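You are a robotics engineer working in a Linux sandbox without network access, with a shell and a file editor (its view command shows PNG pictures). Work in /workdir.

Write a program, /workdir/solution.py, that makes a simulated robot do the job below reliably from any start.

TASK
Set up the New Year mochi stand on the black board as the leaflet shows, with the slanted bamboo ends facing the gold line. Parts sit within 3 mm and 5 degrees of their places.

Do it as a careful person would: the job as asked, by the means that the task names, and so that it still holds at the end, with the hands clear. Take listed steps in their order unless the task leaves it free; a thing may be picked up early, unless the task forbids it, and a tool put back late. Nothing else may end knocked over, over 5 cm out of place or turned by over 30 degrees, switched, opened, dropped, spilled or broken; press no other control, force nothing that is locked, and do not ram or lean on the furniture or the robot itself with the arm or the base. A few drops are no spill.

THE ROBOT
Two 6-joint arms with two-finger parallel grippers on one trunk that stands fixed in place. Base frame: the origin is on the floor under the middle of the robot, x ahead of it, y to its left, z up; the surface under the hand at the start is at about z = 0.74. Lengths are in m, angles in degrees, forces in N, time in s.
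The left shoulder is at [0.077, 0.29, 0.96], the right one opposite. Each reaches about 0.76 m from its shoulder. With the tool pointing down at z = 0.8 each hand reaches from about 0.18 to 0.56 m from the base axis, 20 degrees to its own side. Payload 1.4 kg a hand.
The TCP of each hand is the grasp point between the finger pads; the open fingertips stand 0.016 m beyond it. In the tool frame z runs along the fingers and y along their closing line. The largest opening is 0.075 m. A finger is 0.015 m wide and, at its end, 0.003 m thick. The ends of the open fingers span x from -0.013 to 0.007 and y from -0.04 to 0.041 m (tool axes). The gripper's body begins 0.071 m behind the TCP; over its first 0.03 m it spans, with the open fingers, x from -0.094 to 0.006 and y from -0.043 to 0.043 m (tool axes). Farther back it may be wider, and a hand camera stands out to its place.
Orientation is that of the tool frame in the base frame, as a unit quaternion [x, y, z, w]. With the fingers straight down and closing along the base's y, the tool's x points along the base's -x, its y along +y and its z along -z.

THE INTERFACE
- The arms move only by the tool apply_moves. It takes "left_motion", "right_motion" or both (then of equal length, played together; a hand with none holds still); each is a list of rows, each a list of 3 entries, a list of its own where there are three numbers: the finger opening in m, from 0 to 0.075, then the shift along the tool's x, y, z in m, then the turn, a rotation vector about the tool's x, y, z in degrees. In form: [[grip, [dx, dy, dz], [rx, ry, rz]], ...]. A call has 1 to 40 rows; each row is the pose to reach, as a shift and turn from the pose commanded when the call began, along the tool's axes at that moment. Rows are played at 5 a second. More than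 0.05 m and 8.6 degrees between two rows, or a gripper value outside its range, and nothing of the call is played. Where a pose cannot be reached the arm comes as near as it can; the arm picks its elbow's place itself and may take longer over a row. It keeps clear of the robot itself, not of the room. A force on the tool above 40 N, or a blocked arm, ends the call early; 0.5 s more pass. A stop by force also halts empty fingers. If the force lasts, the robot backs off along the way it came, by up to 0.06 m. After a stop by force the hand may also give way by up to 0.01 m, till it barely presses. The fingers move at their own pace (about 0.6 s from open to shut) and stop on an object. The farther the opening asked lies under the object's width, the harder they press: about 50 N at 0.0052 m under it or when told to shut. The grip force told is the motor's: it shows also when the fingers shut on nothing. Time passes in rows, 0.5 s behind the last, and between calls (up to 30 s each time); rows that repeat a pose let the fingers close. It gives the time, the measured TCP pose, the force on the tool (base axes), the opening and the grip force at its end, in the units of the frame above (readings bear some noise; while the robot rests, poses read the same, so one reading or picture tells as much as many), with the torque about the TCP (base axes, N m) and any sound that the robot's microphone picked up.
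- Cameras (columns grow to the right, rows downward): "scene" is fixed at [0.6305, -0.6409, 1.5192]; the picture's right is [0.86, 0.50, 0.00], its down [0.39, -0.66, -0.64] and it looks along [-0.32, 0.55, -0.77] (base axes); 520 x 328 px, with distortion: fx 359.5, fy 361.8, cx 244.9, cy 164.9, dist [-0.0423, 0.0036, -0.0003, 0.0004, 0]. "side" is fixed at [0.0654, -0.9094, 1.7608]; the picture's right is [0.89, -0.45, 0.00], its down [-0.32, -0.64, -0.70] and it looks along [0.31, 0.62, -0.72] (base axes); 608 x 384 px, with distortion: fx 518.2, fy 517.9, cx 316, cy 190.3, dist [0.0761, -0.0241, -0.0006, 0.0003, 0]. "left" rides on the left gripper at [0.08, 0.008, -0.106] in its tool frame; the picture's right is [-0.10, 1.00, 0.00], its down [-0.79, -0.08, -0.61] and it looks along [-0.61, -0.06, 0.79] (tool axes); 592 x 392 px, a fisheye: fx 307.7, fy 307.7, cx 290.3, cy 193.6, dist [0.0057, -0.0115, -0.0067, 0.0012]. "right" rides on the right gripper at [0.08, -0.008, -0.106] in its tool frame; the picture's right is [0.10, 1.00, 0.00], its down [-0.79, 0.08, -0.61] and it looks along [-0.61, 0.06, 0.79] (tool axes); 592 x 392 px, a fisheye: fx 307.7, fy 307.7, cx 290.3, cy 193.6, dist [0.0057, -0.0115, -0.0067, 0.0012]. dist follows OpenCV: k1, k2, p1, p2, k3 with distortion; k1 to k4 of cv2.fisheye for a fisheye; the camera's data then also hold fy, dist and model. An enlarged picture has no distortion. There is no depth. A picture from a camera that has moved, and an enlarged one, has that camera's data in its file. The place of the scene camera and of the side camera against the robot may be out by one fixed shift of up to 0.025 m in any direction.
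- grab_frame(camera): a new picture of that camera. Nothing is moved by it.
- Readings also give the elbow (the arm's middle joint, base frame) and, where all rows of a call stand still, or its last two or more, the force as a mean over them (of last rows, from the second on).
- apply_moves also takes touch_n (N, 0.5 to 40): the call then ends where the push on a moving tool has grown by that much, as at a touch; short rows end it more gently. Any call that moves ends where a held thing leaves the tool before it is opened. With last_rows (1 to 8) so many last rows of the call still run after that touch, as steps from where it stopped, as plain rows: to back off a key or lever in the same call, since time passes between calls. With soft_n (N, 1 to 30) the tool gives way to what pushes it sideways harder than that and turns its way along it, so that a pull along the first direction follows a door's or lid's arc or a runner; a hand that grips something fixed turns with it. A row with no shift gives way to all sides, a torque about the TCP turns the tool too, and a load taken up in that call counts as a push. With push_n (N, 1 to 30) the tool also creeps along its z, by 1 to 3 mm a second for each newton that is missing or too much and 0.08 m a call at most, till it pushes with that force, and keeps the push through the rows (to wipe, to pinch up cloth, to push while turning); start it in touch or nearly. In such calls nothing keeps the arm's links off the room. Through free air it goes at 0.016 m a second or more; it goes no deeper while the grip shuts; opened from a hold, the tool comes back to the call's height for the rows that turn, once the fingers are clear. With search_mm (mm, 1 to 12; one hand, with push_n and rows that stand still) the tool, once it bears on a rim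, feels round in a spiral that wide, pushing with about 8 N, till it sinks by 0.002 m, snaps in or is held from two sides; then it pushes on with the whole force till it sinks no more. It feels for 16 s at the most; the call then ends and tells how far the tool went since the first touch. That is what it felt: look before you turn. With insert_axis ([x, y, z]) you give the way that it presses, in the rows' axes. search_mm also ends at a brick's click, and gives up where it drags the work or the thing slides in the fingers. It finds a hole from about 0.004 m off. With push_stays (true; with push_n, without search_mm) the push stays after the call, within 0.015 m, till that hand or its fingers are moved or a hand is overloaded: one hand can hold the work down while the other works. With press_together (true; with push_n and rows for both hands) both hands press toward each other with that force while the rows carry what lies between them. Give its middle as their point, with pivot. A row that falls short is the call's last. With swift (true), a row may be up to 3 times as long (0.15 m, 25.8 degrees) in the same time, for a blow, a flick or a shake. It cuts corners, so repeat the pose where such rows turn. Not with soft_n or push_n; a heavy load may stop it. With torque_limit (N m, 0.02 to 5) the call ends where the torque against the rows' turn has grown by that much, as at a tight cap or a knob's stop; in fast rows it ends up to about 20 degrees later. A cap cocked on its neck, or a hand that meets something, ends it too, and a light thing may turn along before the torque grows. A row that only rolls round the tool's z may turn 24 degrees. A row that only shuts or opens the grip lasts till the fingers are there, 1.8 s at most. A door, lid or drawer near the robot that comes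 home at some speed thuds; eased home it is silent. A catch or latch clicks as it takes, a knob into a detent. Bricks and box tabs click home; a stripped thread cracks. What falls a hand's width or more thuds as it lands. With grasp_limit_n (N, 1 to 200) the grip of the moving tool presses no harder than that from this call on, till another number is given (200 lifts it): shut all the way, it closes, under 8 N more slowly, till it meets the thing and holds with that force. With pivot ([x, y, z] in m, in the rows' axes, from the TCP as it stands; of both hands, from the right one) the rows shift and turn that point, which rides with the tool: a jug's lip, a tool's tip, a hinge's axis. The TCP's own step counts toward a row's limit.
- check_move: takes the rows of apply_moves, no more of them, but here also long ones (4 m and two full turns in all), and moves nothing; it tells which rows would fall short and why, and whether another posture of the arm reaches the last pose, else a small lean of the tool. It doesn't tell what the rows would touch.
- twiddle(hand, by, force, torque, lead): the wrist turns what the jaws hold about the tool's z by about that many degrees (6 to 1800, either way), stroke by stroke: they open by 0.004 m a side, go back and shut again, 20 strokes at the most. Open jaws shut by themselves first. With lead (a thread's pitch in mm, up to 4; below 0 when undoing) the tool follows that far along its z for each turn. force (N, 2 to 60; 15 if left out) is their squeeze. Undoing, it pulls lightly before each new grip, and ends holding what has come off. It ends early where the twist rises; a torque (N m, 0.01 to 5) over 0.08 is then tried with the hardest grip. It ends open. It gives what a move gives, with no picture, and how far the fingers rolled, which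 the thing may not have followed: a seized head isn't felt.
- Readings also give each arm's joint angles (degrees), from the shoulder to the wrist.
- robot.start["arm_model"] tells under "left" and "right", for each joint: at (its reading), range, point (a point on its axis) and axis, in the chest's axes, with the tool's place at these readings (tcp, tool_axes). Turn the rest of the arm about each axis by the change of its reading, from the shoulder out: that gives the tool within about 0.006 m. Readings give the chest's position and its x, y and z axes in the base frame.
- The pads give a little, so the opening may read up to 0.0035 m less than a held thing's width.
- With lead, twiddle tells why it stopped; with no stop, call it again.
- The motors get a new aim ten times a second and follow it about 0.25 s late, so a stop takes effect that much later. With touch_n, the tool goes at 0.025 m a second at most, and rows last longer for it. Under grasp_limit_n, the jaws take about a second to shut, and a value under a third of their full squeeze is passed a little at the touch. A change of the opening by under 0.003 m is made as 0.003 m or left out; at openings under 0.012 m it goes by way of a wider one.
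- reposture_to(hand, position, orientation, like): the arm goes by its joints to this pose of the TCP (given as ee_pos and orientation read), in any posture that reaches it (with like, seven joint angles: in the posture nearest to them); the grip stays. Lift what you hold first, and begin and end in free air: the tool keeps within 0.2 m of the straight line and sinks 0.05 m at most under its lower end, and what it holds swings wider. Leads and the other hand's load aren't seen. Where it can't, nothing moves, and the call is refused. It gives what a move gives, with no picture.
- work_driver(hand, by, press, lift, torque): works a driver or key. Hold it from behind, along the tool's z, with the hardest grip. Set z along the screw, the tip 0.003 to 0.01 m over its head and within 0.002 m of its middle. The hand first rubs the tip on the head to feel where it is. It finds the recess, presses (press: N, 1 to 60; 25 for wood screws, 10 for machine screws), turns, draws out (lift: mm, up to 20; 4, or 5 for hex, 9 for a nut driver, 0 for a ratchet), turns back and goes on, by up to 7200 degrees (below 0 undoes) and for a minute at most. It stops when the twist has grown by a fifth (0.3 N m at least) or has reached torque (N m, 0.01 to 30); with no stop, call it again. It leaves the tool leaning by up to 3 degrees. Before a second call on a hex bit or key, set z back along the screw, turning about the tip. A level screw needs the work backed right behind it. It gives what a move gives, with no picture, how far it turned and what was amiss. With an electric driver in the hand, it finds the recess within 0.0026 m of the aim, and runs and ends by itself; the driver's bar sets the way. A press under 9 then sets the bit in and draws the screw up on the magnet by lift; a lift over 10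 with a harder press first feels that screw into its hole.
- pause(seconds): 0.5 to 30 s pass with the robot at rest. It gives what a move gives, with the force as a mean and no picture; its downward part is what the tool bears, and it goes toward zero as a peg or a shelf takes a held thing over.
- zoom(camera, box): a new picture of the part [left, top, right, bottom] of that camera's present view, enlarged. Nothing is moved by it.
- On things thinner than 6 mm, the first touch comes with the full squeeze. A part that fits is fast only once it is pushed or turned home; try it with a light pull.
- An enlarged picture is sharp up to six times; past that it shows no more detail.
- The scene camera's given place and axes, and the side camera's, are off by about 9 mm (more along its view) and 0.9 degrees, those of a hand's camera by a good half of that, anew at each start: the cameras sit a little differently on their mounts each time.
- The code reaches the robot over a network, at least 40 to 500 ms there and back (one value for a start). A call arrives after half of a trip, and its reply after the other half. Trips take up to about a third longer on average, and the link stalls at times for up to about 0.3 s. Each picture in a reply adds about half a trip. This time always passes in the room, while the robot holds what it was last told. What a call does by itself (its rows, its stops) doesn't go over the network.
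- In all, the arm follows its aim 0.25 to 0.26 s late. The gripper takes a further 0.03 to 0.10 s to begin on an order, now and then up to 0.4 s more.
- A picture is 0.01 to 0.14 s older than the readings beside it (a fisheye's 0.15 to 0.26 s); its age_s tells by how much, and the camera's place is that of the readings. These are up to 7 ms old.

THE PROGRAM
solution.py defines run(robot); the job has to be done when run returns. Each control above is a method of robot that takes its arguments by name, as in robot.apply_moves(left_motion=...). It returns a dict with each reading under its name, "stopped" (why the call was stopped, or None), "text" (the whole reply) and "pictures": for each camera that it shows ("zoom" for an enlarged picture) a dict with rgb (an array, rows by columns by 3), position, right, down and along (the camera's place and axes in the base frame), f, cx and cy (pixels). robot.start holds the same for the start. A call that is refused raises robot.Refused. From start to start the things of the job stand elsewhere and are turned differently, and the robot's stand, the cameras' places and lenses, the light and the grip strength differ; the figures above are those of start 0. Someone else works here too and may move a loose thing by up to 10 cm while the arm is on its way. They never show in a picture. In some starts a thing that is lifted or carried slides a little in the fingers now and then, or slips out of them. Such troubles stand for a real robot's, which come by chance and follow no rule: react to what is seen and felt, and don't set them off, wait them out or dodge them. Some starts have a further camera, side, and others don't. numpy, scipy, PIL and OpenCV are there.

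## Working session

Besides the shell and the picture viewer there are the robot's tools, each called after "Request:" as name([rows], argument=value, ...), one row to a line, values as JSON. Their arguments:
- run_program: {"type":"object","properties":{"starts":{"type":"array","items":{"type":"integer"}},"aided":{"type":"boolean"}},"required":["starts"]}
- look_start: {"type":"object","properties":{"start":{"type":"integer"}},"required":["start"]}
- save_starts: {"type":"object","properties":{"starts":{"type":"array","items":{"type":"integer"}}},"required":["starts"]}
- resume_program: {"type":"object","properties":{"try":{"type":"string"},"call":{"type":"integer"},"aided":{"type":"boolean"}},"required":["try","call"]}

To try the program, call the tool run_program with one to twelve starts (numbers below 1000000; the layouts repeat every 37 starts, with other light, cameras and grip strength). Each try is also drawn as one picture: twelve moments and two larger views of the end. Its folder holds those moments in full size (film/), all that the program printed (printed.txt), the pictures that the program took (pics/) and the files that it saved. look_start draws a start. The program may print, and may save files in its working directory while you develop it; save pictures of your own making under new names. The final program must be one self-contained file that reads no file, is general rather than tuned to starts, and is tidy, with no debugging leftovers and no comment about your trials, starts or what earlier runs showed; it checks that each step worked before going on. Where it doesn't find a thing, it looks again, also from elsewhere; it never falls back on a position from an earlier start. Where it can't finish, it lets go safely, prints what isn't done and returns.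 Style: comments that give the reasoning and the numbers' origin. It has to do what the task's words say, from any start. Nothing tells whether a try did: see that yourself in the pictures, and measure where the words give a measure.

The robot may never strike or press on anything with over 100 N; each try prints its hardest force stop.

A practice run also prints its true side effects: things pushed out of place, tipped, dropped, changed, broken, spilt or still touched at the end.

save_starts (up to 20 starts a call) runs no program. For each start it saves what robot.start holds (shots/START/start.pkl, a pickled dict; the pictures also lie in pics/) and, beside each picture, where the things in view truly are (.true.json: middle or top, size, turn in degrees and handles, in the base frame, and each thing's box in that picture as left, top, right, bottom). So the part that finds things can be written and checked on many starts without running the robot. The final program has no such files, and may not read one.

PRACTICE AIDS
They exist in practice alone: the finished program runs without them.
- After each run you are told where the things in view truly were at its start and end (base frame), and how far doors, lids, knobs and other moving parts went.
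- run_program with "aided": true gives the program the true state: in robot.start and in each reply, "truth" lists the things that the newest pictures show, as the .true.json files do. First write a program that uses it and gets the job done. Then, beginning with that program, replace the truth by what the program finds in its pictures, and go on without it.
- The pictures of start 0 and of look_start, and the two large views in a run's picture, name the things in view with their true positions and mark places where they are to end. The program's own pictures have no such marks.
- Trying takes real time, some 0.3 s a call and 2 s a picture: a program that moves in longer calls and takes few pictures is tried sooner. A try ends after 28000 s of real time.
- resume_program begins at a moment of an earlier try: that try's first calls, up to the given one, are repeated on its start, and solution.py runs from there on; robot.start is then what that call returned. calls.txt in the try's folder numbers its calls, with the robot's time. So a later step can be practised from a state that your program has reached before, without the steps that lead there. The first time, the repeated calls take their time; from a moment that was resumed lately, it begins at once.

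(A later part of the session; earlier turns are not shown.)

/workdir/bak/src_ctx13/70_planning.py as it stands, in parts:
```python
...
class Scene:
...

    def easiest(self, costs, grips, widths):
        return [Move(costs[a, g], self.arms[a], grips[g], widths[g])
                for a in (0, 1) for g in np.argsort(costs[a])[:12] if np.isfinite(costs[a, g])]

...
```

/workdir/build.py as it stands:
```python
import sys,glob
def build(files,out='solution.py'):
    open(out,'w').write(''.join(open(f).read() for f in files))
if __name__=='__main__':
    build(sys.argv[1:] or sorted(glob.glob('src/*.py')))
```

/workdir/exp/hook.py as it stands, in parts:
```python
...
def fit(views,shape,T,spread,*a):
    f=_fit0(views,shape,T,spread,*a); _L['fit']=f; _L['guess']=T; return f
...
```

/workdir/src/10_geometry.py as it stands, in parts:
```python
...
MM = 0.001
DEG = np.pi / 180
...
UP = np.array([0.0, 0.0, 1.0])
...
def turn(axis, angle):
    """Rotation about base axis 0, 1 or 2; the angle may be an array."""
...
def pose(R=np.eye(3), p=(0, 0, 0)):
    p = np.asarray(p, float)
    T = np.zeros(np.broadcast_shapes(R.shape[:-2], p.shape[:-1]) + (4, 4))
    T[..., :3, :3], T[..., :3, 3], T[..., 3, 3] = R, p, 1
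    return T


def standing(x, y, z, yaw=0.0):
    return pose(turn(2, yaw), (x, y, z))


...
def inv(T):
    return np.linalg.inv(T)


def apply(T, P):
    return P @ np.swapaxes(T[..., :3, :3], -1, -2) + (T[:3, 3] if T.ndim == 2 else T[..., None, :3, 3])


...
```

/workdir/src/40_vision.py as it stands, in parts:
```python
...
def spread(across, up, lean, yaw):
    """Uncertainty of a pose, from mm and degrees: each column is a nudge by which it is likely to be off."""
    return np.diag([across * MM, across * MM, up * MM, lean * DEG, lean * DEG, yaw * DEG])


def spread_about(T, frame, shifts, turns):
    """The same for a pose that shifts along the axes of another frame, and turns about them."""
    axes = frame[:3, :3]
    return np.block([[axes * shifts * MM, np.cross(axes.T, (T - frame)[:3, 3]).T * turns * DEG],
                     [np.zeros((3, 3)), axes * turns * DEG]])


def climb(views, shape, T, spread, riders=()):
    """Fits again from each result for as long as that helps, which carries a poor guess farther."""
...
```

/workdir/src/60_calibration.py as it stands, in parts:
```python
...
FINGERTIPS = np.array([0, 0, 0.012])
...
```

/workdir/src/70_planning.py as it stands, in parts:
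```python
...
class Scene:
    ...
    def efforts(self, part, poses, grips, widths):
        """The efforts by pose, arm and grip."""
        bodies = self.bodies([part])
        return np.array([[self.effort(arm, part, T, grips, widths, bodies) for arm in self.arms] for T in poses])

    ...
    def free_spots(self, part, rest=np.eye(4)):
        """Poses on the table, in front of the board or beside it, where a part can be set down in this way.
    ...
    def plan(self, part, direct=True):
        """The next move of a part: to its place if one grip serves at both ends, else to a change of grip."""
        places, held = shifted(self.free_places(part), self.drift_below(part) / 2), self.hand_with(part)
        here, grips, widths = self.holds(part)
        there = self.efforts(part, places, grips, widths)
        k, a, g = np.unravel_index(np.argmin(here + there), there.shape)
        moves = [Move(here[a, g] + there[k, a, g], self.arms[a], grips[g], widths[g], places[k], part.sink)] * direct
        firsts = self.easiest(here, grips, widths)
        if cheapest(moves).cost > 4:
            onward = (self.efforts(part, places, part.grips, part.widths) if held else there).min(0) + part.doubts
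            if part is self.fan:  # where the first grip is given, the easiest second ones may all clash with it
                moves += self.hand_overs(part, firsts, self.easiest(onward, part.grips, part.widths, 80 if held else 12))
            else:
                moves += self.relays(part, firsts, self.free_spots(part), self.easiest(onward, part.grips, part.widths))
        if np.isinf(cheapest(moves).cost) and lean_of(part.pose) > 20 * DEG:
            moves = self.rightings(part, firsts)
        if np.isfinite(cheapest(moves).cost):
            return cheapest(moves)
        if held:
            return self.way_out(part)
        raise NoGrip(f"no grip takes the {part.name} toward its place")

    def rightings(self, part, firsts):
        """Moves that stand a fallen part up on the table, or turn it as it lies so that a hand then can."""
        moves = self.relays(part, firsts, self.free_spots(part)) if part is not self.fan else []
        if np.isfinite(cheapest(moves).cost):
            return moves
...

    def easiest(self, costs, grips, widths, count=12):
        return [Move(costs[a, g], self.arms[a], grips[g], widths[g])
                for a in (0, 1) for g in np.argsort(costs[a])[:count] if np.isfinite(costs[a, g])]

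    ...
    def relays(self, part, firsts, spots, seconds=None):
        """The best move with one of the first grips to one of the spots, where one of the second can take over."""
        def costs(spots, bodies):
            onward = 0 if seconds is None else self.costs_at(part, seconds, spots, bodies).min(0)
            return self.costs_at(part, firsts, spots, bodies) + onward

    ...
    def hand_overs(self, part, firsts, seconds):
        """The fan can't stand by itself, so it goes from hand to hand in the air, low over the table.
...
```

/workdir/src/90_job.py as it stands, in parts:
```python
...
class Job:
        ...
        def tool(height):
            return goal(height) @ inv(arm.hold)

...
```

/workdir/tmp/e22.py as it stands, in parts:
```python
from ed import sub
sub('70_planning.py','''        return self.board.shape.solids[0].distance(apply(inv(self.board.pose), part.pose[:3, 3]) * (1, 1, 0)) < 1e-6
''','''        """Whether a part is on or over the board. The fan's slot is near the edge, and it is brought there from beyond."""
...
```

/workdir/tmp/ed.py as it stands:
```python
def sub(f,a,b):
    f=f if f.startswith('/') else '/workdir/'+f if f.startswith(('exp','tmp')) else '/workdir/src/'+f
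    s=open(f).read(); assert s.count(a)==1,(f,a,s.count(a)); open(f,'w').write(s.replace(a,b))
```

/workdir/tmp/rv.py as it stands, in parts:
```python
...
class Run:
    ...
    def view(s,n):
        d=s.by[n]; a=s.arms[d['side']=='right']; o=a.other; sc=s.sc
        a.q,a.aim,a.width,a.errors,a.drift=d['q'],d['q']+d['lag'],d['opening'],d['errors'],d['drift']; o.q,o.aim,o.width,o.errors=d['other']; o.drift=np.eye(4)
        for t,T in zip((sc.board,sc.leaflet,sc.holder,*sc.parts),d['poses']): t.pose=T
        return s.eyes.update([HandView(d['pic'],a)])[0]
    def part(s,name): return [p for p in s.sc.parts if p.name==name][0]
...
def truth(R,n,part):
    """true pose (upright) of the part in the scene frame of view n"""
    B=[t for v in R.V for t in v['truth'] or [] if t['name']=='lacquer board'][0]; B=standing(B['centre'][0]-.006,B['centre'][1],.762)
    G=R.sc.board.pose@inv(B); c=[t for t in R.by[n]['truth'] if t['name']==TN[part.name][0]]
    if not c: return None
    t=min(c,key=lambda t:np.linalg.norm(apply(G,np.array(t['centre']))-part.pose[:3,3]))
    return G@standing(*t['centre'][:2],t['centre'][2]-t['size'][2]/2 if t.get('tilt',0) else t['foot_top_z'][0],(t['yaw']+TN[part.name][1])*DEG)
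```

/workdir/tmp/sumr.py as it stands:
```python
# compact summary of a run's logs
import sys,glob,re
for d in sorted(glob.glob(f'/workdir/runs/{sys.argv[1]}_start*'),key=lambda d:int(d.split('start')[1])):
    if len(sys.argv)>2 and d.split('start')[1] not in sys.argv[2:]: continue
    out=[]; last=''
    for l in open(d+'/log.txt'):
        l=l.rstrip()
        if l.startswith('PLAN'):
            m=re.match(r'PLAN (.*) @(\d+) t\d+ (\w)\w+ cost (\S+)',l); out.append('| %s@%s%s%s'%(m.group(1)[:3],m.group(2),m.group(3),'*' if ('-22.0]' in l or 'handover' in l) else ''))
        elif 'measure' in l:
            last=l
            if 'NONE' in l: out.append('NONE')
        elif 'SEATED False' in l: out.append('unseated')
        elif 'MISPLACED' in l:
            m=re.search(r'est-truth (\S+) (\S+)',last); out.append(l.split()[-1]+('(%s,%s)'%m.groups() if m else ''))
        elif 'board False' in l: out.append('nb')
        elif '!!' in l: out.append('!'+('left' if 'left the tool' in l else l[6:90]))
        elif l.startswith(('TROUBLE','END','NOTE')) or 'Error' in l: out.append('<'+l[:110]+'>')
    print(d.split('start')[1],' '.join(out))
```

```bash
cd /workdir && export PYTHONPATH=$PYTHONPATH:/workdir/tmp && python3 - <<'EOF'
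from ed import sub
sub('70_planning.py','''            onward = (self.efforts(part, places, part.grips, part.widths) if held else there).min(0) + part.doubts
            if part is self.fan:  # where the first grip is given, the easiest second ones may all clash with it
                moves += self.hand_overs(part, firsts, self.easiest(onward, part.grips, part.widths, 80 if held else 12))
            else:
                moves += self.relays(part, firsts, self.free_spots(part), self.easiest(onward, part.grips, part.widths))
''','''            if held:
                there = self.efforts(part, places, part.grips, part.widths)
            seconds = self.easiest(there.min(0) + part.doubts, part.grips, part.widths)
            if part is self.fan:
                moves += self.hand_overs(part, firsts, seconds)
            else:
                moves += self.relays(part, firsts, self.free_spots(part), seconds)
''')
sub('70_planning.py','''    def easiest(self, costs, grips, widths, count=12):''','''    def easiest(self, costs, grips, widths):''')
sub('70_planning.py','''np.argsort(costs[a])[:count]''','''np.argsort(costs[a])[:12]''')
EOF
cat > tmp/h17.py <<'EOF'
# held fan: old against new prior, on stored close-ups
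from rv import *
import glob,re,time
for d in sorted(glob.glob('runs/037_*')):
    R=Run(d[5:]); fan=R.sc.fan
    for l in open(d+'/log.txt'):
        m=re.match(r'  measure fan @(\d+)',l)
        if not m: continue
        n=int(m[1])
        if n-1 not in R.by or n-2 not in R.by or n-3 not in R.by or R.by[n]['side']==R.by[n-1]['side']: continue
        h=[k for k in (n-1,n) if R.by[k]['hold'] is not None]
        if not h: continue
        vs=[R.view(n-1),R.view(n)]; tool=R.by[h[0]]['tool']; T=tool@R.by[h[0]]['hold']
        vs=[R.view(n-1)]; vs.append(R.view(n))
        pads=pose(np.c_[np.cross(tool[:3,1],UP),tool[:3,1],UP],apply(tool,FINGERTIPS*2/3)); out=[]
        tr=truth(R,n,fan); tt=[t for t in R.by[n]['truth'] if t['name']=='paper fan']
        B=[t for v in R.V for t in v['truth'] or [] if t['name']=='lacquer board'][0]; G=R.sc.board.pose@inv(standing(B['centre'][0]-.006,B['centre'][1],.762))
        for likely,tips in (spread(2,3,3,.7),[0]),(spread_about(T,pads,(2,1.5,3),(1.5,3,.7)),[0,-7,7]):
            t0=time.time(); gs=np.array([pads@pose(turn(1,tip*DEG),-drop*MM*UP)@inv(pads) for drop in (0,8,16) for tip in tips])@T
            f=max([climb(vs,fan.shape,g,likely) for g in gs],key=sureness); f=fit(vs,fan.shape,f.pose,likely/2)
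            e=(apply(f.pose,fan.middle)-apply(G,np.array(tt[0]['centre'])))/MM if tt else np.zeros(3)
            out.append('q%.2f e %4.1f %4.1f lean %4.1f %4.1f %.1fs'%(f.quality,e[0],e[1],-f.pose[2,0]/DEG,f.pose[2,1]/DEG,time.time()-t0))
        print(d[14:],n,' | '.join(out),tt and tt[0]['tilt'])
EOF
python3 tmp/h17.py
```

```text
148 159 q0.36 e  0.5  6.3 lean -0.7 -1.5 0.6s | q0.86 e -0.1 -0.1 lean -0.2 -7.3 0.9s 7
148 166 q0.33 e  0.9  6.6 lean -0.3 -2.5 0.6s | q0.78 e -0.1  0.7 lean  0.5 -8.0 1.2s 8
148 190 q0.90 e -0.1  1.0 lean  0.8  2.9 0.3s | q0.91 e -0.0  1.1 lean  0.8  2.9 0.9s 3
148 195 q0.84 e -0.5  0.7 lean -0.1  0.2 0.6s | q0.84 e -0.5  0.7 lean -0.1  0.2 1.3s 0
148 202 q0.89 e  0.1  0.0 lean  0.1 -0.2 0.3s | q0.91 e  0.1 -0.0 lean  0.2 -0.3 0.9s 0
148 324 q0.85 e -0.3  0.3 lean -0.2  0.6 0.6s | q0.85 e -0.2  0.2 lean -0.3  0.5 1.3s 0
148 329 q0.89 e -0.1  0.2 lean -0.1 -0.6 0.4s | q0.88 e  0.0  0.2 lean -0.2 -0.7 0.9s 1
148 336 q0.87 e -0.1  0.7 lean  0.4 -0.2 0.4s | q0.87 e -0.1  0.7 lean  0.4 -0.2 0.7s 1
149 169 q0.74 e -0.4  0.9 lean  0.1 -0.1 0.8s | q0.77 e -0.7  1.1 lean  0.4  0.2 1.5s 0
149 174 q0.78 e -0.5  1.2 lean  0.2  1.3 0.8s | q0.79 e -0.6  1.1 lean  0.3  1.2 1.4s 1
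149 181 q0.87 e -0.5 -0.2 lean  0.6 -0.9 0.5s | q0.87 e -0.5 -0.2 lean  0.6 -1.0 0.9s 1
151 208 q0.96 e  0.3  0.3 lean  0.6  0.5 0.4s | q0.96 e  0.3  0.3 lean  0.6  0.5 0.9s 1
151 213 q0.97 e  0.2  0.3 lean  0.2  0.1 0.3s | q0.97 e  0.2  0.3 lean  0.2  0.1 0.8s 0
151 220 q0.98 e -0.6  0.6 lean  0.5  0.3 0.4s | q0.98 e -0.6  0.6 lean  0.5  0.3 0.9s 0
152 178 q0.82 e  6.0 -7.4 lean -4.8  0.7 0.9s | q0.82 e  6.0 -7.4 lean -4.8  0.7 1.7s 4
153 208 q0.90 e  0.2 -0.1 lean  2.9 -0.3 0.4s | q0.91 e  0.2 -0.1 lean  2.9 -0.3 0.8s 3
153 213 q0.88 e  0.2  0.5 lean  0.4  0.3 0.5s | q0.88 e  0.2  0.5 lean  0.4  0.3 0.9s 0
153 220 q0.87 e  0.6  0.9 lean  0.5 -0.1 0.4s | q0.87 e  0.6  1.0 lean  0.4 -0.1 0.6s 1
156 157 q0.87 e  0.7 -0.2 lean  0.1 -0.9 0.3s | q0.88 e  0.7 -0.2 lean  0.1 -0.9 0.8s 1
156 162 q0.88 e  0.9 -0.1 lean  0.1  0.2 0.3s | q0.88 e  0.9 -0.1 lean  0.1  0.2 0.9s 0
156 169 q0.90 e  0.5  0.1 lean  0.8  0.4 0.3s | q0.90 e  0.5  0.1 lean  0.8  0.4 0.7s 1
157 174 q0.90 e  0.9  1.5 lean  0.8  0.0 0.3s | q0.87 e  0.9  1.4 lean  0.8 -0.0 0.7s 1
157 179 q0.86 e  0.6  1.8 lean  0.3 -0.1 0.4s | q0.89 e  0.6  1.8 lean  0.4 -0.0 0.8s 0
157 186 q0.87 e  0.6  2.0 lean  0.5  0.2 0.3s | q0.87 e  0.6  2.0 lean  0.5  0.2 0.7s 0
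157 212 q0.88 e  1.2  1.6 lean  0.9  0.6 0.4s | q0.89 e  1.2  1.6 lean  0.9  0.6 0.9s 1
157 217 q0.92 e  1.0  2.8 lean -0.2  0.2 0.4s | q0.91 e  1.0  2.8 lean -0.2  0.2 0.7s 1
157 225 q0.88 e  1.0  1.5 lean  0.0  0.3 0.3s | q0.88 e  1.0  1.6 lean -0.0  0.4 0.7s 1
157 311 q0.88 e  1.6  1.6 lean  0.7  0.0 0.4s | q0.88 e  1.6  1.6 lean  0.7  0.0 0.9s 0
157 316 q0.90 e  1.0  2.1 lean  0.0  0.3 0.3s | q0.89 e  1.0  2.1 lean  0.0  0.3 0.9s 1
157 324 q0.85 e  1.1  1.5 lean  0.1 -0.3 0.4s | q0.90 e  1.1  2.0 lean  0.1  0.1 0.7s 0
```

```bash
cd /workdir && export PYTHONPATH=$PYTHONPATH:/workdir/tmp && python3 build.py src/*.py exp/hook.py && (for n in 4 10; do timeout 200 python3 tmp/sim.py $n | tail -1; done)
```

```text
4 0 11s/274s pedr 0.2 | disl 0.2 | larr 0.7 | smar 0.5 | orar 0.7 | fanl 1.3 | face 0.81 | pos*l 1.7 | posl 0.5 | pos*r 1.7 | posr 0.5 OK
10 0 7s/218s pedl 0.3 | disl 0.2 | larr 0.7 | smar 0.5 | orar 0.5 | fanr 0.7 | face 0.90 | posl 0.6 | posr 0.9 OK
```

Request:
run_program(starts=[158,160,163,164,166,155,159,161], aided=true)

```text
start 158: the program ran to its end; ended at 547 s after 307 calls; force stops 0; side effects: none; picture: runs/038_start158/film.png
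truly, at the start (base frame, m): wooden pedestal middle [0.385, 0.189, 0.764], turned -107.0 degrees; offering dish middle [0.506, 0.368, 0.753], turned -80.0 degrees; large round mochi middle [0.397, -0.375, 0.751], turned -114.0 degrees; small round mochi middle [0.294, -0.103, 0.749], turned 179.0 degrees; little orange middle [0.509, -0.293, 0.752], turned -86.0 degrees; paper fan middle [0.587, -0.32, 0.827], turned -114.0 degrees; bamboo posy middle [0.361, 0.274, 0.791], turned 72.0 degrees; bamboo posy middle [0.32, -0.208, 0.791], turned -25.0 degrees; lacquer board middle [0.458, -0.045, 0.756], turned -90.0 degrees; stone holder middle [0.589, -0.32, 0.757], turned -114.0 degrees; mochi stand leaflet middle [0.696, 0.019, 0.873], turned -86.0 degrees
truly, at the end (base frame, m): wooden pedestal middle [0.452, -0.045, 0.786], turned 0.0 degrees; offering dish middle [0.451, -0.044, 0.815], turned -90.0 degrees; large round mochi middle [0.451, -0.046, 0.825], turned -170.0 degrees; small round mochi middle [0.452, -0.047, 0.846], turned 143.0 degrees; little orange middle [0.451, -0.047, 0.868], turned -92.0 degrees; paper fan middle [0.518, -0.045, 0.825], turned -90.0 degrees; bamboo posy middle [0.452, 0.054, 0.806], turned -92.0 degrees; bamboo posy middle [0.451, -0.143, 0.806], turned -89.0 degrees; thumb nut middle [0.352, 0.585, 0.749], turned 90.0 degrees; teacup lid middle [0.32, -0.69, 0.755], turned 90.0 degrees; wooden pusher middle [0.442, 0.565, 0.768], turned 90.0 degrees; wooden pusher middle [0.442, 0.65, 0.768], turned 90.0 degrees; blue teacup middle [0.29, -0.8, 0.773], turned 90.0 degrees; wooden pusher middle [0.522, 0.615, 0.768], turned 90.0 degrees; wooden saucer middle [0.42, -0.78, 0.748], turned 90.0 degrees
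The mochi stand is set up.

start 160: the program ran to its end; ended at 660 s after 342 calls; force stops 0; side effects: ny small broken; picture: runs/038_start160/film.png
truly, at the start (base frame, m): wooden pedestal middle [0.359, 0.047, 0.764], turned 40.0 degrees; offering dish middle [0.554, 0.356, 0.753], turned -167.0 degrees; large round mochi middle [0.463, -0.175, 0.751], turned -19.0 degrees; small round mochi middle [0.312, -0.164, 0.749], turned 180.0 degrees; little orange middle [0.325, -0.056, 0.752], turned 128.0 degrees; paper fan middle [0.584, -0.202, 0.827], turned -83.0 degrees; bamboo posy middle [0.434, 0.392, 0.791], turned -144.0 degrees; bamboo posy middle [0.458, -0.29, 0.791], turned -165.0 degrees; lacquer board middle [0.508, 0.055, 0.756], turned -90.0 degrees; stone holder middle [0.586, -0.202, 0.757], turned -83.0 degrees; mochi stand leaflet middle [0.752, 0.038, 0.873], turned -92.0 degrees
truly, at the end (base frame, m): wooden pedestal middle [0.502, 0.055, 0.786], turned 90.0 degrees; offering dish middle [0.501, 0.056, 0.815], turned 90.0 degrees; large round mochi middle [0.503, 0.055, 0.825], turned 14.0 degrees; small round mochi middle [0.501, 0.055, 0.846], turned -49.0 degrees; little orange middle [0.502, 0.055, 0.868], turned -90.0 degrees; paper fan middle [0.568, 0.055, 0.825], turned -90.0 degrees; bamboo posy middle [0.501, 0.153, 0.806], turned -90.0 degrees; bamboo posy middle [0.502, -0.044, 0.806], turned -90.0 degrees; teacup lid middle [0.37, -0.59, 0.755], turned 90.0 degrees; blue teacup middle [0.34, -0.7, 0.773], turned 90.0 degrees; thumb nut middle [0.402, 0.685, 0.749], turned 90.0 degrees; wooden pusher middle [0.492, 0.665, 0.768], turned 90.0 degrees; wooden saucer middle [0.47, -0.68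, 0.748], turned 90.0 degrees; thumb nut middle [0.402, 0.765, 0.749], turned 90.0 degrees; wooden pusher middle [0.492, 0.75, 0.768], turned 90.0 degrees
The mochi stand is set up.

start 163: the program ran to its end; ended at 567 s after 346 calls; force stops 0; side effects: none; picture: runs/038_start163/film.png
truly, at the start (base frame, m): wooden pedestal middle [0.426, 0.079, 0.764], turned -175.0 degrees; offering dish middle [0.603, 0.241, 0.753], turned 93.0 degrees; large round mochi middle [0.396, -0.083, 0.751], turned 135.0 degrees; small round mochi middle [0.417, -0.235, 0.749], turned 96.0 degrees; little orange middle [0.399, -0.164, 0.752], turned -119.0 degrees; paper fan middle [0.613, -0.335, 0.827], turned -122.0 degrees; bamboo posy middle [0.502, 0.085, 0.791], turned -70.0 degrees; bamboo posy middle [0.528, -0.43, 0.791], turned 63.0 degrees; lacquer board middle [0.558, -0.095, 0.756], turned -90.0 degrees; thumb nut middle [0.452, 0.535, 0.749], turned 90.0 degrees; thumb nut middle [0.452, 0.615, 0.749], turned 90.0 degrees; stone holder middle [0.614, -0.336, 0.757], turned -122.0 degrees; wooden pusher middle [0.542, 0.515, 0.768], turned 90.0 degrees; wooden pusher middle [0.542, 0.6, 0.768], turned 90.0 degrees; wooden pusher middle [0.622, 0.565, 0.768], turned 90.0 degrees
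truly, at the end (base frame, m): wooden pedestal middle [0.552, -0.095, 0.786], turned -180.0 degrees; offering dish middle [0.552, -0.094, 0.815], turned 90.0 degrees; large round mochi middle [0.553, -0.096, 0.825], turned 62.0 degrees; small round mochi middle [0.553, -0.096, 0.846], turned 61.0 degrees; little orange middle [0.551, -0.096, 0.868], turned -89.0 degrees; paper fan middle [0.618, -0.095, 0.825], turned -93.0 degrees; bamboo posy middle [0.552, 0.004, 0.806], turned -89.0 degrees; bamboo posy middle [0.551, -0.193, 0.806], turned -91.0 degrees; thumb nut middle [0.452, 0.535, 0.749], turned 90.0 degrees; teacup lid middle [0.42, -0.74, 0.755], turned 90.0 degrees; wooden pusher middle [0.542, 0.515, 0.768], turned 90.0 degrees; wooden pusher middle [0.542, 0.6, 0.768], turned 90.0 degrees; blue teacup middle [0.39, -0.85, 0.773], turned 90.0 degrees
The mochi stand is set up.

start 164: the program ran to its end; ended at 539 s after 301 calls; force stops 0; side effects: none; picture: runs/038_start164/film.png
truly, at the start (base frame, m): wooden pedestal middle [0.544, 0.346, 0.764], turned 9.0 degrees; offering dish middle [0.512, 0.191, 0.753], turned 0.0 degrees; large round mochi middle [0.659, -0.239, 0.751], turned -22.0 degrees; small round mochi middle [0.417, -0.443, 0.749], turned -168.0 degrees; little orange middle [0.334, -0.06, 0.752], turned 74.0 degrees; paper fan middle [0.448, -0.237, 0.827], turned -99.0 degrees; bamboo posy middle [0.385, 0.179, 0.791], turned 142.0 degrees; bamboo posy middle [0.531, -0.297, 0.791], turned -178.0 degrees; thumb nut middle [0.352, 0.585, 0.749], turned 90.0 degrees; wooden pusher middle [0.442, 0.565, 0.768], turned 90.0 degrees; thumb nut middle [0.352, 0.665, 0.749], turned 90.0 degrees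; wooden pusher middle [0.442, 0.65, 0.768], turned 90.0 degrees; wooden pusher middle [0.522, 0.615, 0.768], turned 90.0 degrees; teacup lid middle [0.32, -0.69, 0.755], turned 90.0 degrees; stone holder middle [0.45, -0.237, 0.757], turned -99.0 degrees; blue teacup middle [0.29, -0.8, 0.773], turned 90.0 degrees
truly, at the end (base frame, m): wooden pedestal middle [0.452, -0.045, 0.786], turned 0.0 degrees; offering dish middle [0.452, -0.044, 0.815], turned 0.0 degrees; large round mochi middle [0.452, -0.045, 0.825], turned -75.0 degrees; small round mochi middle [0.452, -0.045, 0.846], turned -95.0 degrees; little orange middle [0.452, -0.046, 0.868], turned -91.0 degrees; paper fan middle [0.518, -0.045, 0.825], turned -91.0 degrees; bamboo posy middle [0.452, 0.054, 0.806], turned -89.0 degrees; bamboo posy middle [0.452, -0.144, 0.806], turned -91.0 degrees; thumb nut middle [0.352, 0.585, 0.749], turned 90.0 degrees; teacup lid middle [0.32, -0.69, 0.755], turned 90.0 degrees; thumb nut middle [0.352, 0.665, 0.749], turned 90.0 degrees; wooden pusher middle [0.442, 0.565, 0.768], turned 90.0 degrees; wooden pusher middle [0.442, 0.65, 0.768], turned 90.0 degrees; blue teacup middle [0.29, -0.8, 0.773], turned 90.0 degrees; wooden pusher middle [0.522, 0.615, 0.768], turned 90.0 degrees; wooden saucer middle [0.42, -0.78, 0.748], turned 90.0 degrees
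The mochi stand is set up.

start 166: the program ran to its end; ended at 935 s after 556 calls; force stops 0; side effects: none; picture: runs/038_start166/film.png
truly, at the start (base frame, m): wooden pedestal middle [0.371, 0.17, 0.764], turned -46.0 degrees; offering dish middle [0.525, 0.334, 0.753], turned 172.0 degrees; large round mochi middle [0.389, -0.184, 0.751], turned -148.0 degrees; small round mochi middle [0.371, -0.03, 0.749], turned -134.0 degrees; little orange middle [0.353, 0.073, 0.752], turned 137.0 degrees; paper fan middle [0.502, -0.196, 0.827], turned -116.0 degrees; bamboo posy middle [0.399, 0.39, 0.791], turned -81.0 degrees; bamboo posy middle [0.686, -0.258, 0.791], turned -18.0 degrees; lacquer board middle [0.508, 0.005, 0.756], turned -90.0 degrees; stone holder middle [0.503, -0.197, 0.757], turned -116.0 degrees
truly, at the end (base frame, m): wooden pedestal middle [0.502, 0.006, 0.786], turned 0.0 degrees; offering dish middle [0.501, 0.006, 0.815], turned 90.0 degrees; large round mochi middle [0.502, 0.002, 0.825], turned 164.0 degrees; small round mochi middle [0.498, 0.006, 0.846], turned -136.0 degrees; little orange middle [0.502, 0.005, 0.868], turned -91.0 degrees; paper fan middle [0.567, 0.005, 0.825], turned -88.0 degrees; bamboo posy middle [0.502, 0.103, 0.806], turned -90.0 degrees; bamboo posy middle [0.686, -0.258, 0.791], turned -18.0 degrees; teacup lid middle [0.37, -0.64, 0.755], turned 90.0 degrees; thumb nut middle [0.402, 0.635, 0.749], turned 90.0 degrees; blue teacup middle [0.34, -0.75, 0.773], turned 90.0 degrees; thumb nut middle [0.402, 0.715, 0.749], turned 90.0 degrees; wooden pusher middle [0.492, 0.615, 0.768], turned 90.0 degrees; wooden pusher middle [0.492, 0.7, 0.768], turned 90.0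 degrees; wooden saucer middle [0.47, -0.73, 0.748], turned 90.0 degrees
not in its place: posy; not finished: no grip takes the posy toward its place

start 155: the program ran to its end; ended at 635 s after 349 calls; force stops 0; side effects: none; picture: runs/038_start155/film.png
truly, at the start (base frame, m): wooden pedestal middle [0.448, 0.345, 0.764], turned -73.0 degrees; offering dish middle [0.338, 0.34, 0.753], turned -81.0 degrees; large round mochi middle [0.412, -0.438, 0.751], turned 53.0 degrees; small round mochi middle [0.325, -0.284, 0.749], turned -18.0 degrees; little orange middle [0.338, -0.167, 0.752], turned 81.0 degrees; paper fan middle [0.547, -0.241, 0.827], turned -110.0 degrees; bamboo posy middle [0.316, 0.003, 0.791], turned 118.0 degrees; bamboo posy middle [0.342, -0.071, 0.791], turned -13.0 degrees; lacquer board middle [0.458, -0.045, 0.756], turned -90.0 degrees; stone holder middle [0.548, -0.241, 0.757], turned -110.0 degrees; mochi stand leaflet middle [0.673, 0.043, 0.873], turned -82.0 degrees
truly, at the end (base frame, m): wooden pedestal middle [0.452, -0.045, 0.786], turned -90.0 degrees; offering dish middle [0.451, -0.044, 0.815], turned 180.0 degrees; large round mochi middle [0.453, -0.044, 0.825], turned 70.0 degrees; small round mochi middle [0.452, -0.045, 0.846], turned 87.0 degrees; little orange middle [0.451, -0.044, 0.868], turned -93.0 degrees; paper fan middle [0.518, -0.045, 0.825], turned -90.0 degrees; bamboo posy middle [0.452, 0.054, 0.806], turned -89.0 degrees; bamboo posy middle [0.451, -0.144, 0.806], turned -90.0 degrees; thumb nut middle [0.352, 0.585, 0.749], turned 90.0 degrees; teacup lid middle [0.32, -0.69, 0.755], turned 90.0 degrees; thumb nut middle [0.352, 0.665, 0.749],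 turned 90.0 degrees; wooden pusher middle [0.442, 0.565, 0.768], turned 90.0 degrees; wooden pusher middle [0.442, 0.65, 0.768], turned 90.0 degrees; blue teacup middle [0.29, -0.8, 0.773], turned 90.0 degrees; wooden pusher middle [0.522, 0.615, 0.768], turned 90.0 degrees; wooden saucer middle [0.42, -0.78, 0.748], turned 90.0 degrees
The mochi stand is set up.

start 159: the program ran to its end; ended at 600 s after 384 calls; force stops 0; side effects: none; picture: runs/038_start159/film.png
truly, at the start (base frame, m): wooden pedestal middle [0.371, 0.409, 0.764], turned -151.0 degrees; offering dish middle [0.452, 0.243, 0.753], turned -99.0 degrees; large round mochi middle [0.449, -0.218, 0.751], turned -18.0 degrees; small round mochi middle [0.533, -0.242, 0.749], turned 176.0 degrees; little orange middle [0.475, -0.371, 0.752], turned -43.0 degrees; paper fan middle [0.637, -0.271, 0.827], turned -95.0 degrees; bamboo posy middle [0.369, 0.022, 0.791], turned -75.0 degrees; bamboo posy middle [0.546, -0.368, 0.791], turned 27.0 degrees; lacquer board middle [0.508, 0.005, 0.756], turned -90.0 degrees; stone holder middle [0.639, -0.271, 0.757], turned -95.0 degrees; mochi stand leaflet middle [0.709, 0.114, 0.873], turned -87.0 degrees
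truly, at the end (base frame, m): wooden pedestal middle [0.502, 0.005, 0.786], turned 90.0 degrees; offering dish middle [0.501, 0.005, 0.815], turned -90.0 degrees; large round mochi middle [0.503, 0.004, 0.825], turned 40.0 degrees; small round mochi middle [0.502, 0.006, 0.846], turned -147.0 degrees; little orange middle [0.502, 0.006, 0.868], turned -90.0 degrees; paper fan middle [0.568, 0.005, 0.825], turned -92.0 degrees; bamboo posy middle [0.502, 0.104, 0.806], turned -88.0 degrees; bamboo posy middle [0.502, -0.094, 0.806], turned -90.0 degrees; teacup lid middle [0.37, -0.64, 0.755], turned 90.0 degrees; thumb nut middle [0.402, 0.635, 0.749], turned 90.0 degrees; blue teacup middle [0.34, -0.75, 0.773], turned 90.0 degrees; thumb nut middle [0.402, 0.715, 0.749], turned 90.0 degrees; wooden pusher middle [0.492, 0.615, 0.768], turned 90.0 degrees; wooden pusher middle [0.492, 0.7, 0.768], turned 90.0 degrees; wooden saucer middle [0.47, -0.73, 0.748], turned 90.0 degrees; wooden pusher middle [0.572, 0.665, 0.768], turned 90.0 degrees
The mochi stand is set up.

start 161: the program ran to its end; ended at 683 s after 397 calls; force stops 0; side effects: none; picture: runs/038_start161/film.png
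truly, at the start (base frame, m): wooden pedestal middle [0.316, 0.277, 0.764], turned 127.0 degrees; offering dish middle [0.45, 0.198, 0.753], turned 125.0 degrees; large round mochi middle [0.301, -0.304, 0.751], turned 75.0 degrees; small round mochi middle [0.32, -0.409, 0.749], turned -70.0 degrees; little orange middle [0.333, -0.037, 0.752], turned 16.0 degrees; paper fan middle [0.603, -0.324, 0.827], turned -57.0 degrees; bamboo posy middle [0.3, 0.15, 0.791], turned 113.0 degrees; bamboo posy middle [0.52, -0.295, 0.791], turned 55.0 degrees; lacquer board middle [0.458, -0.045, 0.756], turned -90.0 degrees; teacup lid middle [0.32, -0.69, 0.755], turned 90.0 degrees; mochi stand leaflet middle [0.663, 0.006, 0.873], turned -92.0 degrees; blue teacup middle [0.29, -0.8, 0.773], turned 90.0 degrees; wooden saucer middle [0.42, -0.78, 0.748], turned 90.0 degrees; stone holder middle [0.604, -0.323, 0.757], turned -57.0 degrees
truly, at the end (base frame, m): wooden pedestal middle [0.452, -0.045, 0.786], turned 180.0 degrees; offering dish middle [0.451, -0.044, 0.815], turned 90.0 degrees; large round mochi middle [0.451, -0.045, 0.825], turned 2.0 degrees; small round mochi middle [0.451, -0.046, 0.846], turned 54.0 degrees; little orange middle [0.451, -0.046, 0.868], turned -89.0 degrees; paper fan middle [0.516, -0.045, 0.825], turned -90.0 degrees; bamboo posy middle [0.451, 0.053, 0.806], turned -92.0 degrees; bamboo posy middle [0.452, -0.143, 0.806], turned -90.0 degrees; thumb nut middle [0.352, 0.585, 0.749], turned 90.0 degrees; thumb nut middle [0.352, 0.665, 0.749], turned 90.0 degrees; teacup lid middle [0.32, -0.69, 0.755], turned 90.0 degrees; wooden pusher middle [0.442, 0.565, 0.768], turned 90.0 degrees; wooden pusher middle [0.442, 0.65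, 0.768], turned 90.0 degrees; blue teacup middle [0.29, -0.8, 0.773], turned 90.0 degrees; wooden pusher middle [0.522, 0.615, 0.768], turned 90.0 degrees; wooden saucer middle [0.42, -0.78, 0.748], turned 90.0 degrees
The mochi stand is set up.
```

```bash
cd /workdir && export PYTHONPATH=$PYTHONPATH:/workdir/tmp && python3 tmp/sumr.py 038 160 166 | cut -c1-900
```

```text
160 | ped@20l 0.16(0.1,0.5) | dis@45l 0.47(1.3,0.3) | lar@67r 0.90(0.4,0.3) | lar@93l 0.56(0.2,1.1) | sma@116l NONE <TROUBLE @119 t228 the small mochi isn't where it was> | sma@123r 1.10(0.9,2.7) | sma@145l 0.61(2.0,0.5) | ora@165l 0.84(2.1,0.7) | ora@185l 0.54(1.2,1.1) | fan@202l | fan@209r* | fan@213r* | fan@237l 0.29(0.6,0.7) | pos@265r 0.38(0.1,-0.1) | pos@289l 0.42(0.4,0.9) 0.49(1.1,1.8) 0.49(1.1,1.8) 0.60(1.1,1.8) 0.60(1.1,1.8) 0.88(1.1,1.8) 0.88(1.1,1.8) 0.71(1.1,1.8) 0.71(1.1,1.8) 0.67(1.1,1.8) 0.67(1.1,1.8) 0.25(1.1,1.8) 0.25(1.1,1.8) 0.30(1.1,1.8) 0.30(1.1,1.8) 0.67(1.1,1.8) 0.67(1.1,1.8) <END @342 t660 cpu 53>
166 | ped@20l 0.07(0.1,0.2) | dis@45l 0.40(0.3,-0.0) | lar@71r 0.78(-0.9,0.2) | lar@108l 1.41(-0.2,0.7) | lar@128l 0.57(-0.3,0.1) | sma@149l 2.91(4.8,-3.7) | sma@170l 0.77(4.2,-2.6) | sma@192l 1.91(4.0,-2.8) | sma@214l 0.77(4.1,-2.8) | sma@235l 1.01(3.8,-2.9) | sma@253l 1.52(4.3,-3.0) | sma@271l 0.73(2.7,-1.7) | ora@290l 1.00(-0.0,-0.1) | ora@310l 0.32(-0.2,0.3) | fan@329r <TROUBLE @360 t563 the way leads out of the arm's reach> | fan@361l 1.41(0.9,0.2) <NOTE steady> nb 1.08(0.7,0.2) <NOTE steady> 0.38(-0.1,0.9) | pos@480l 0.33(0.9,0.3) <TROUBLE @511 t758 no grip takes the posy toward its place> <TROUBLE @511 t758 no grip takes the posy toward its place> <TROUBLE @512 t760 no grip takes the posy toward its place> <TROUBLE @512 t760 no grip takes the posy toward its place> <TROUBLE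 @512 t760 no grip takes the posy toward its place> <TROUBLE @512 t760 no grip takes the posy toward its plac
```

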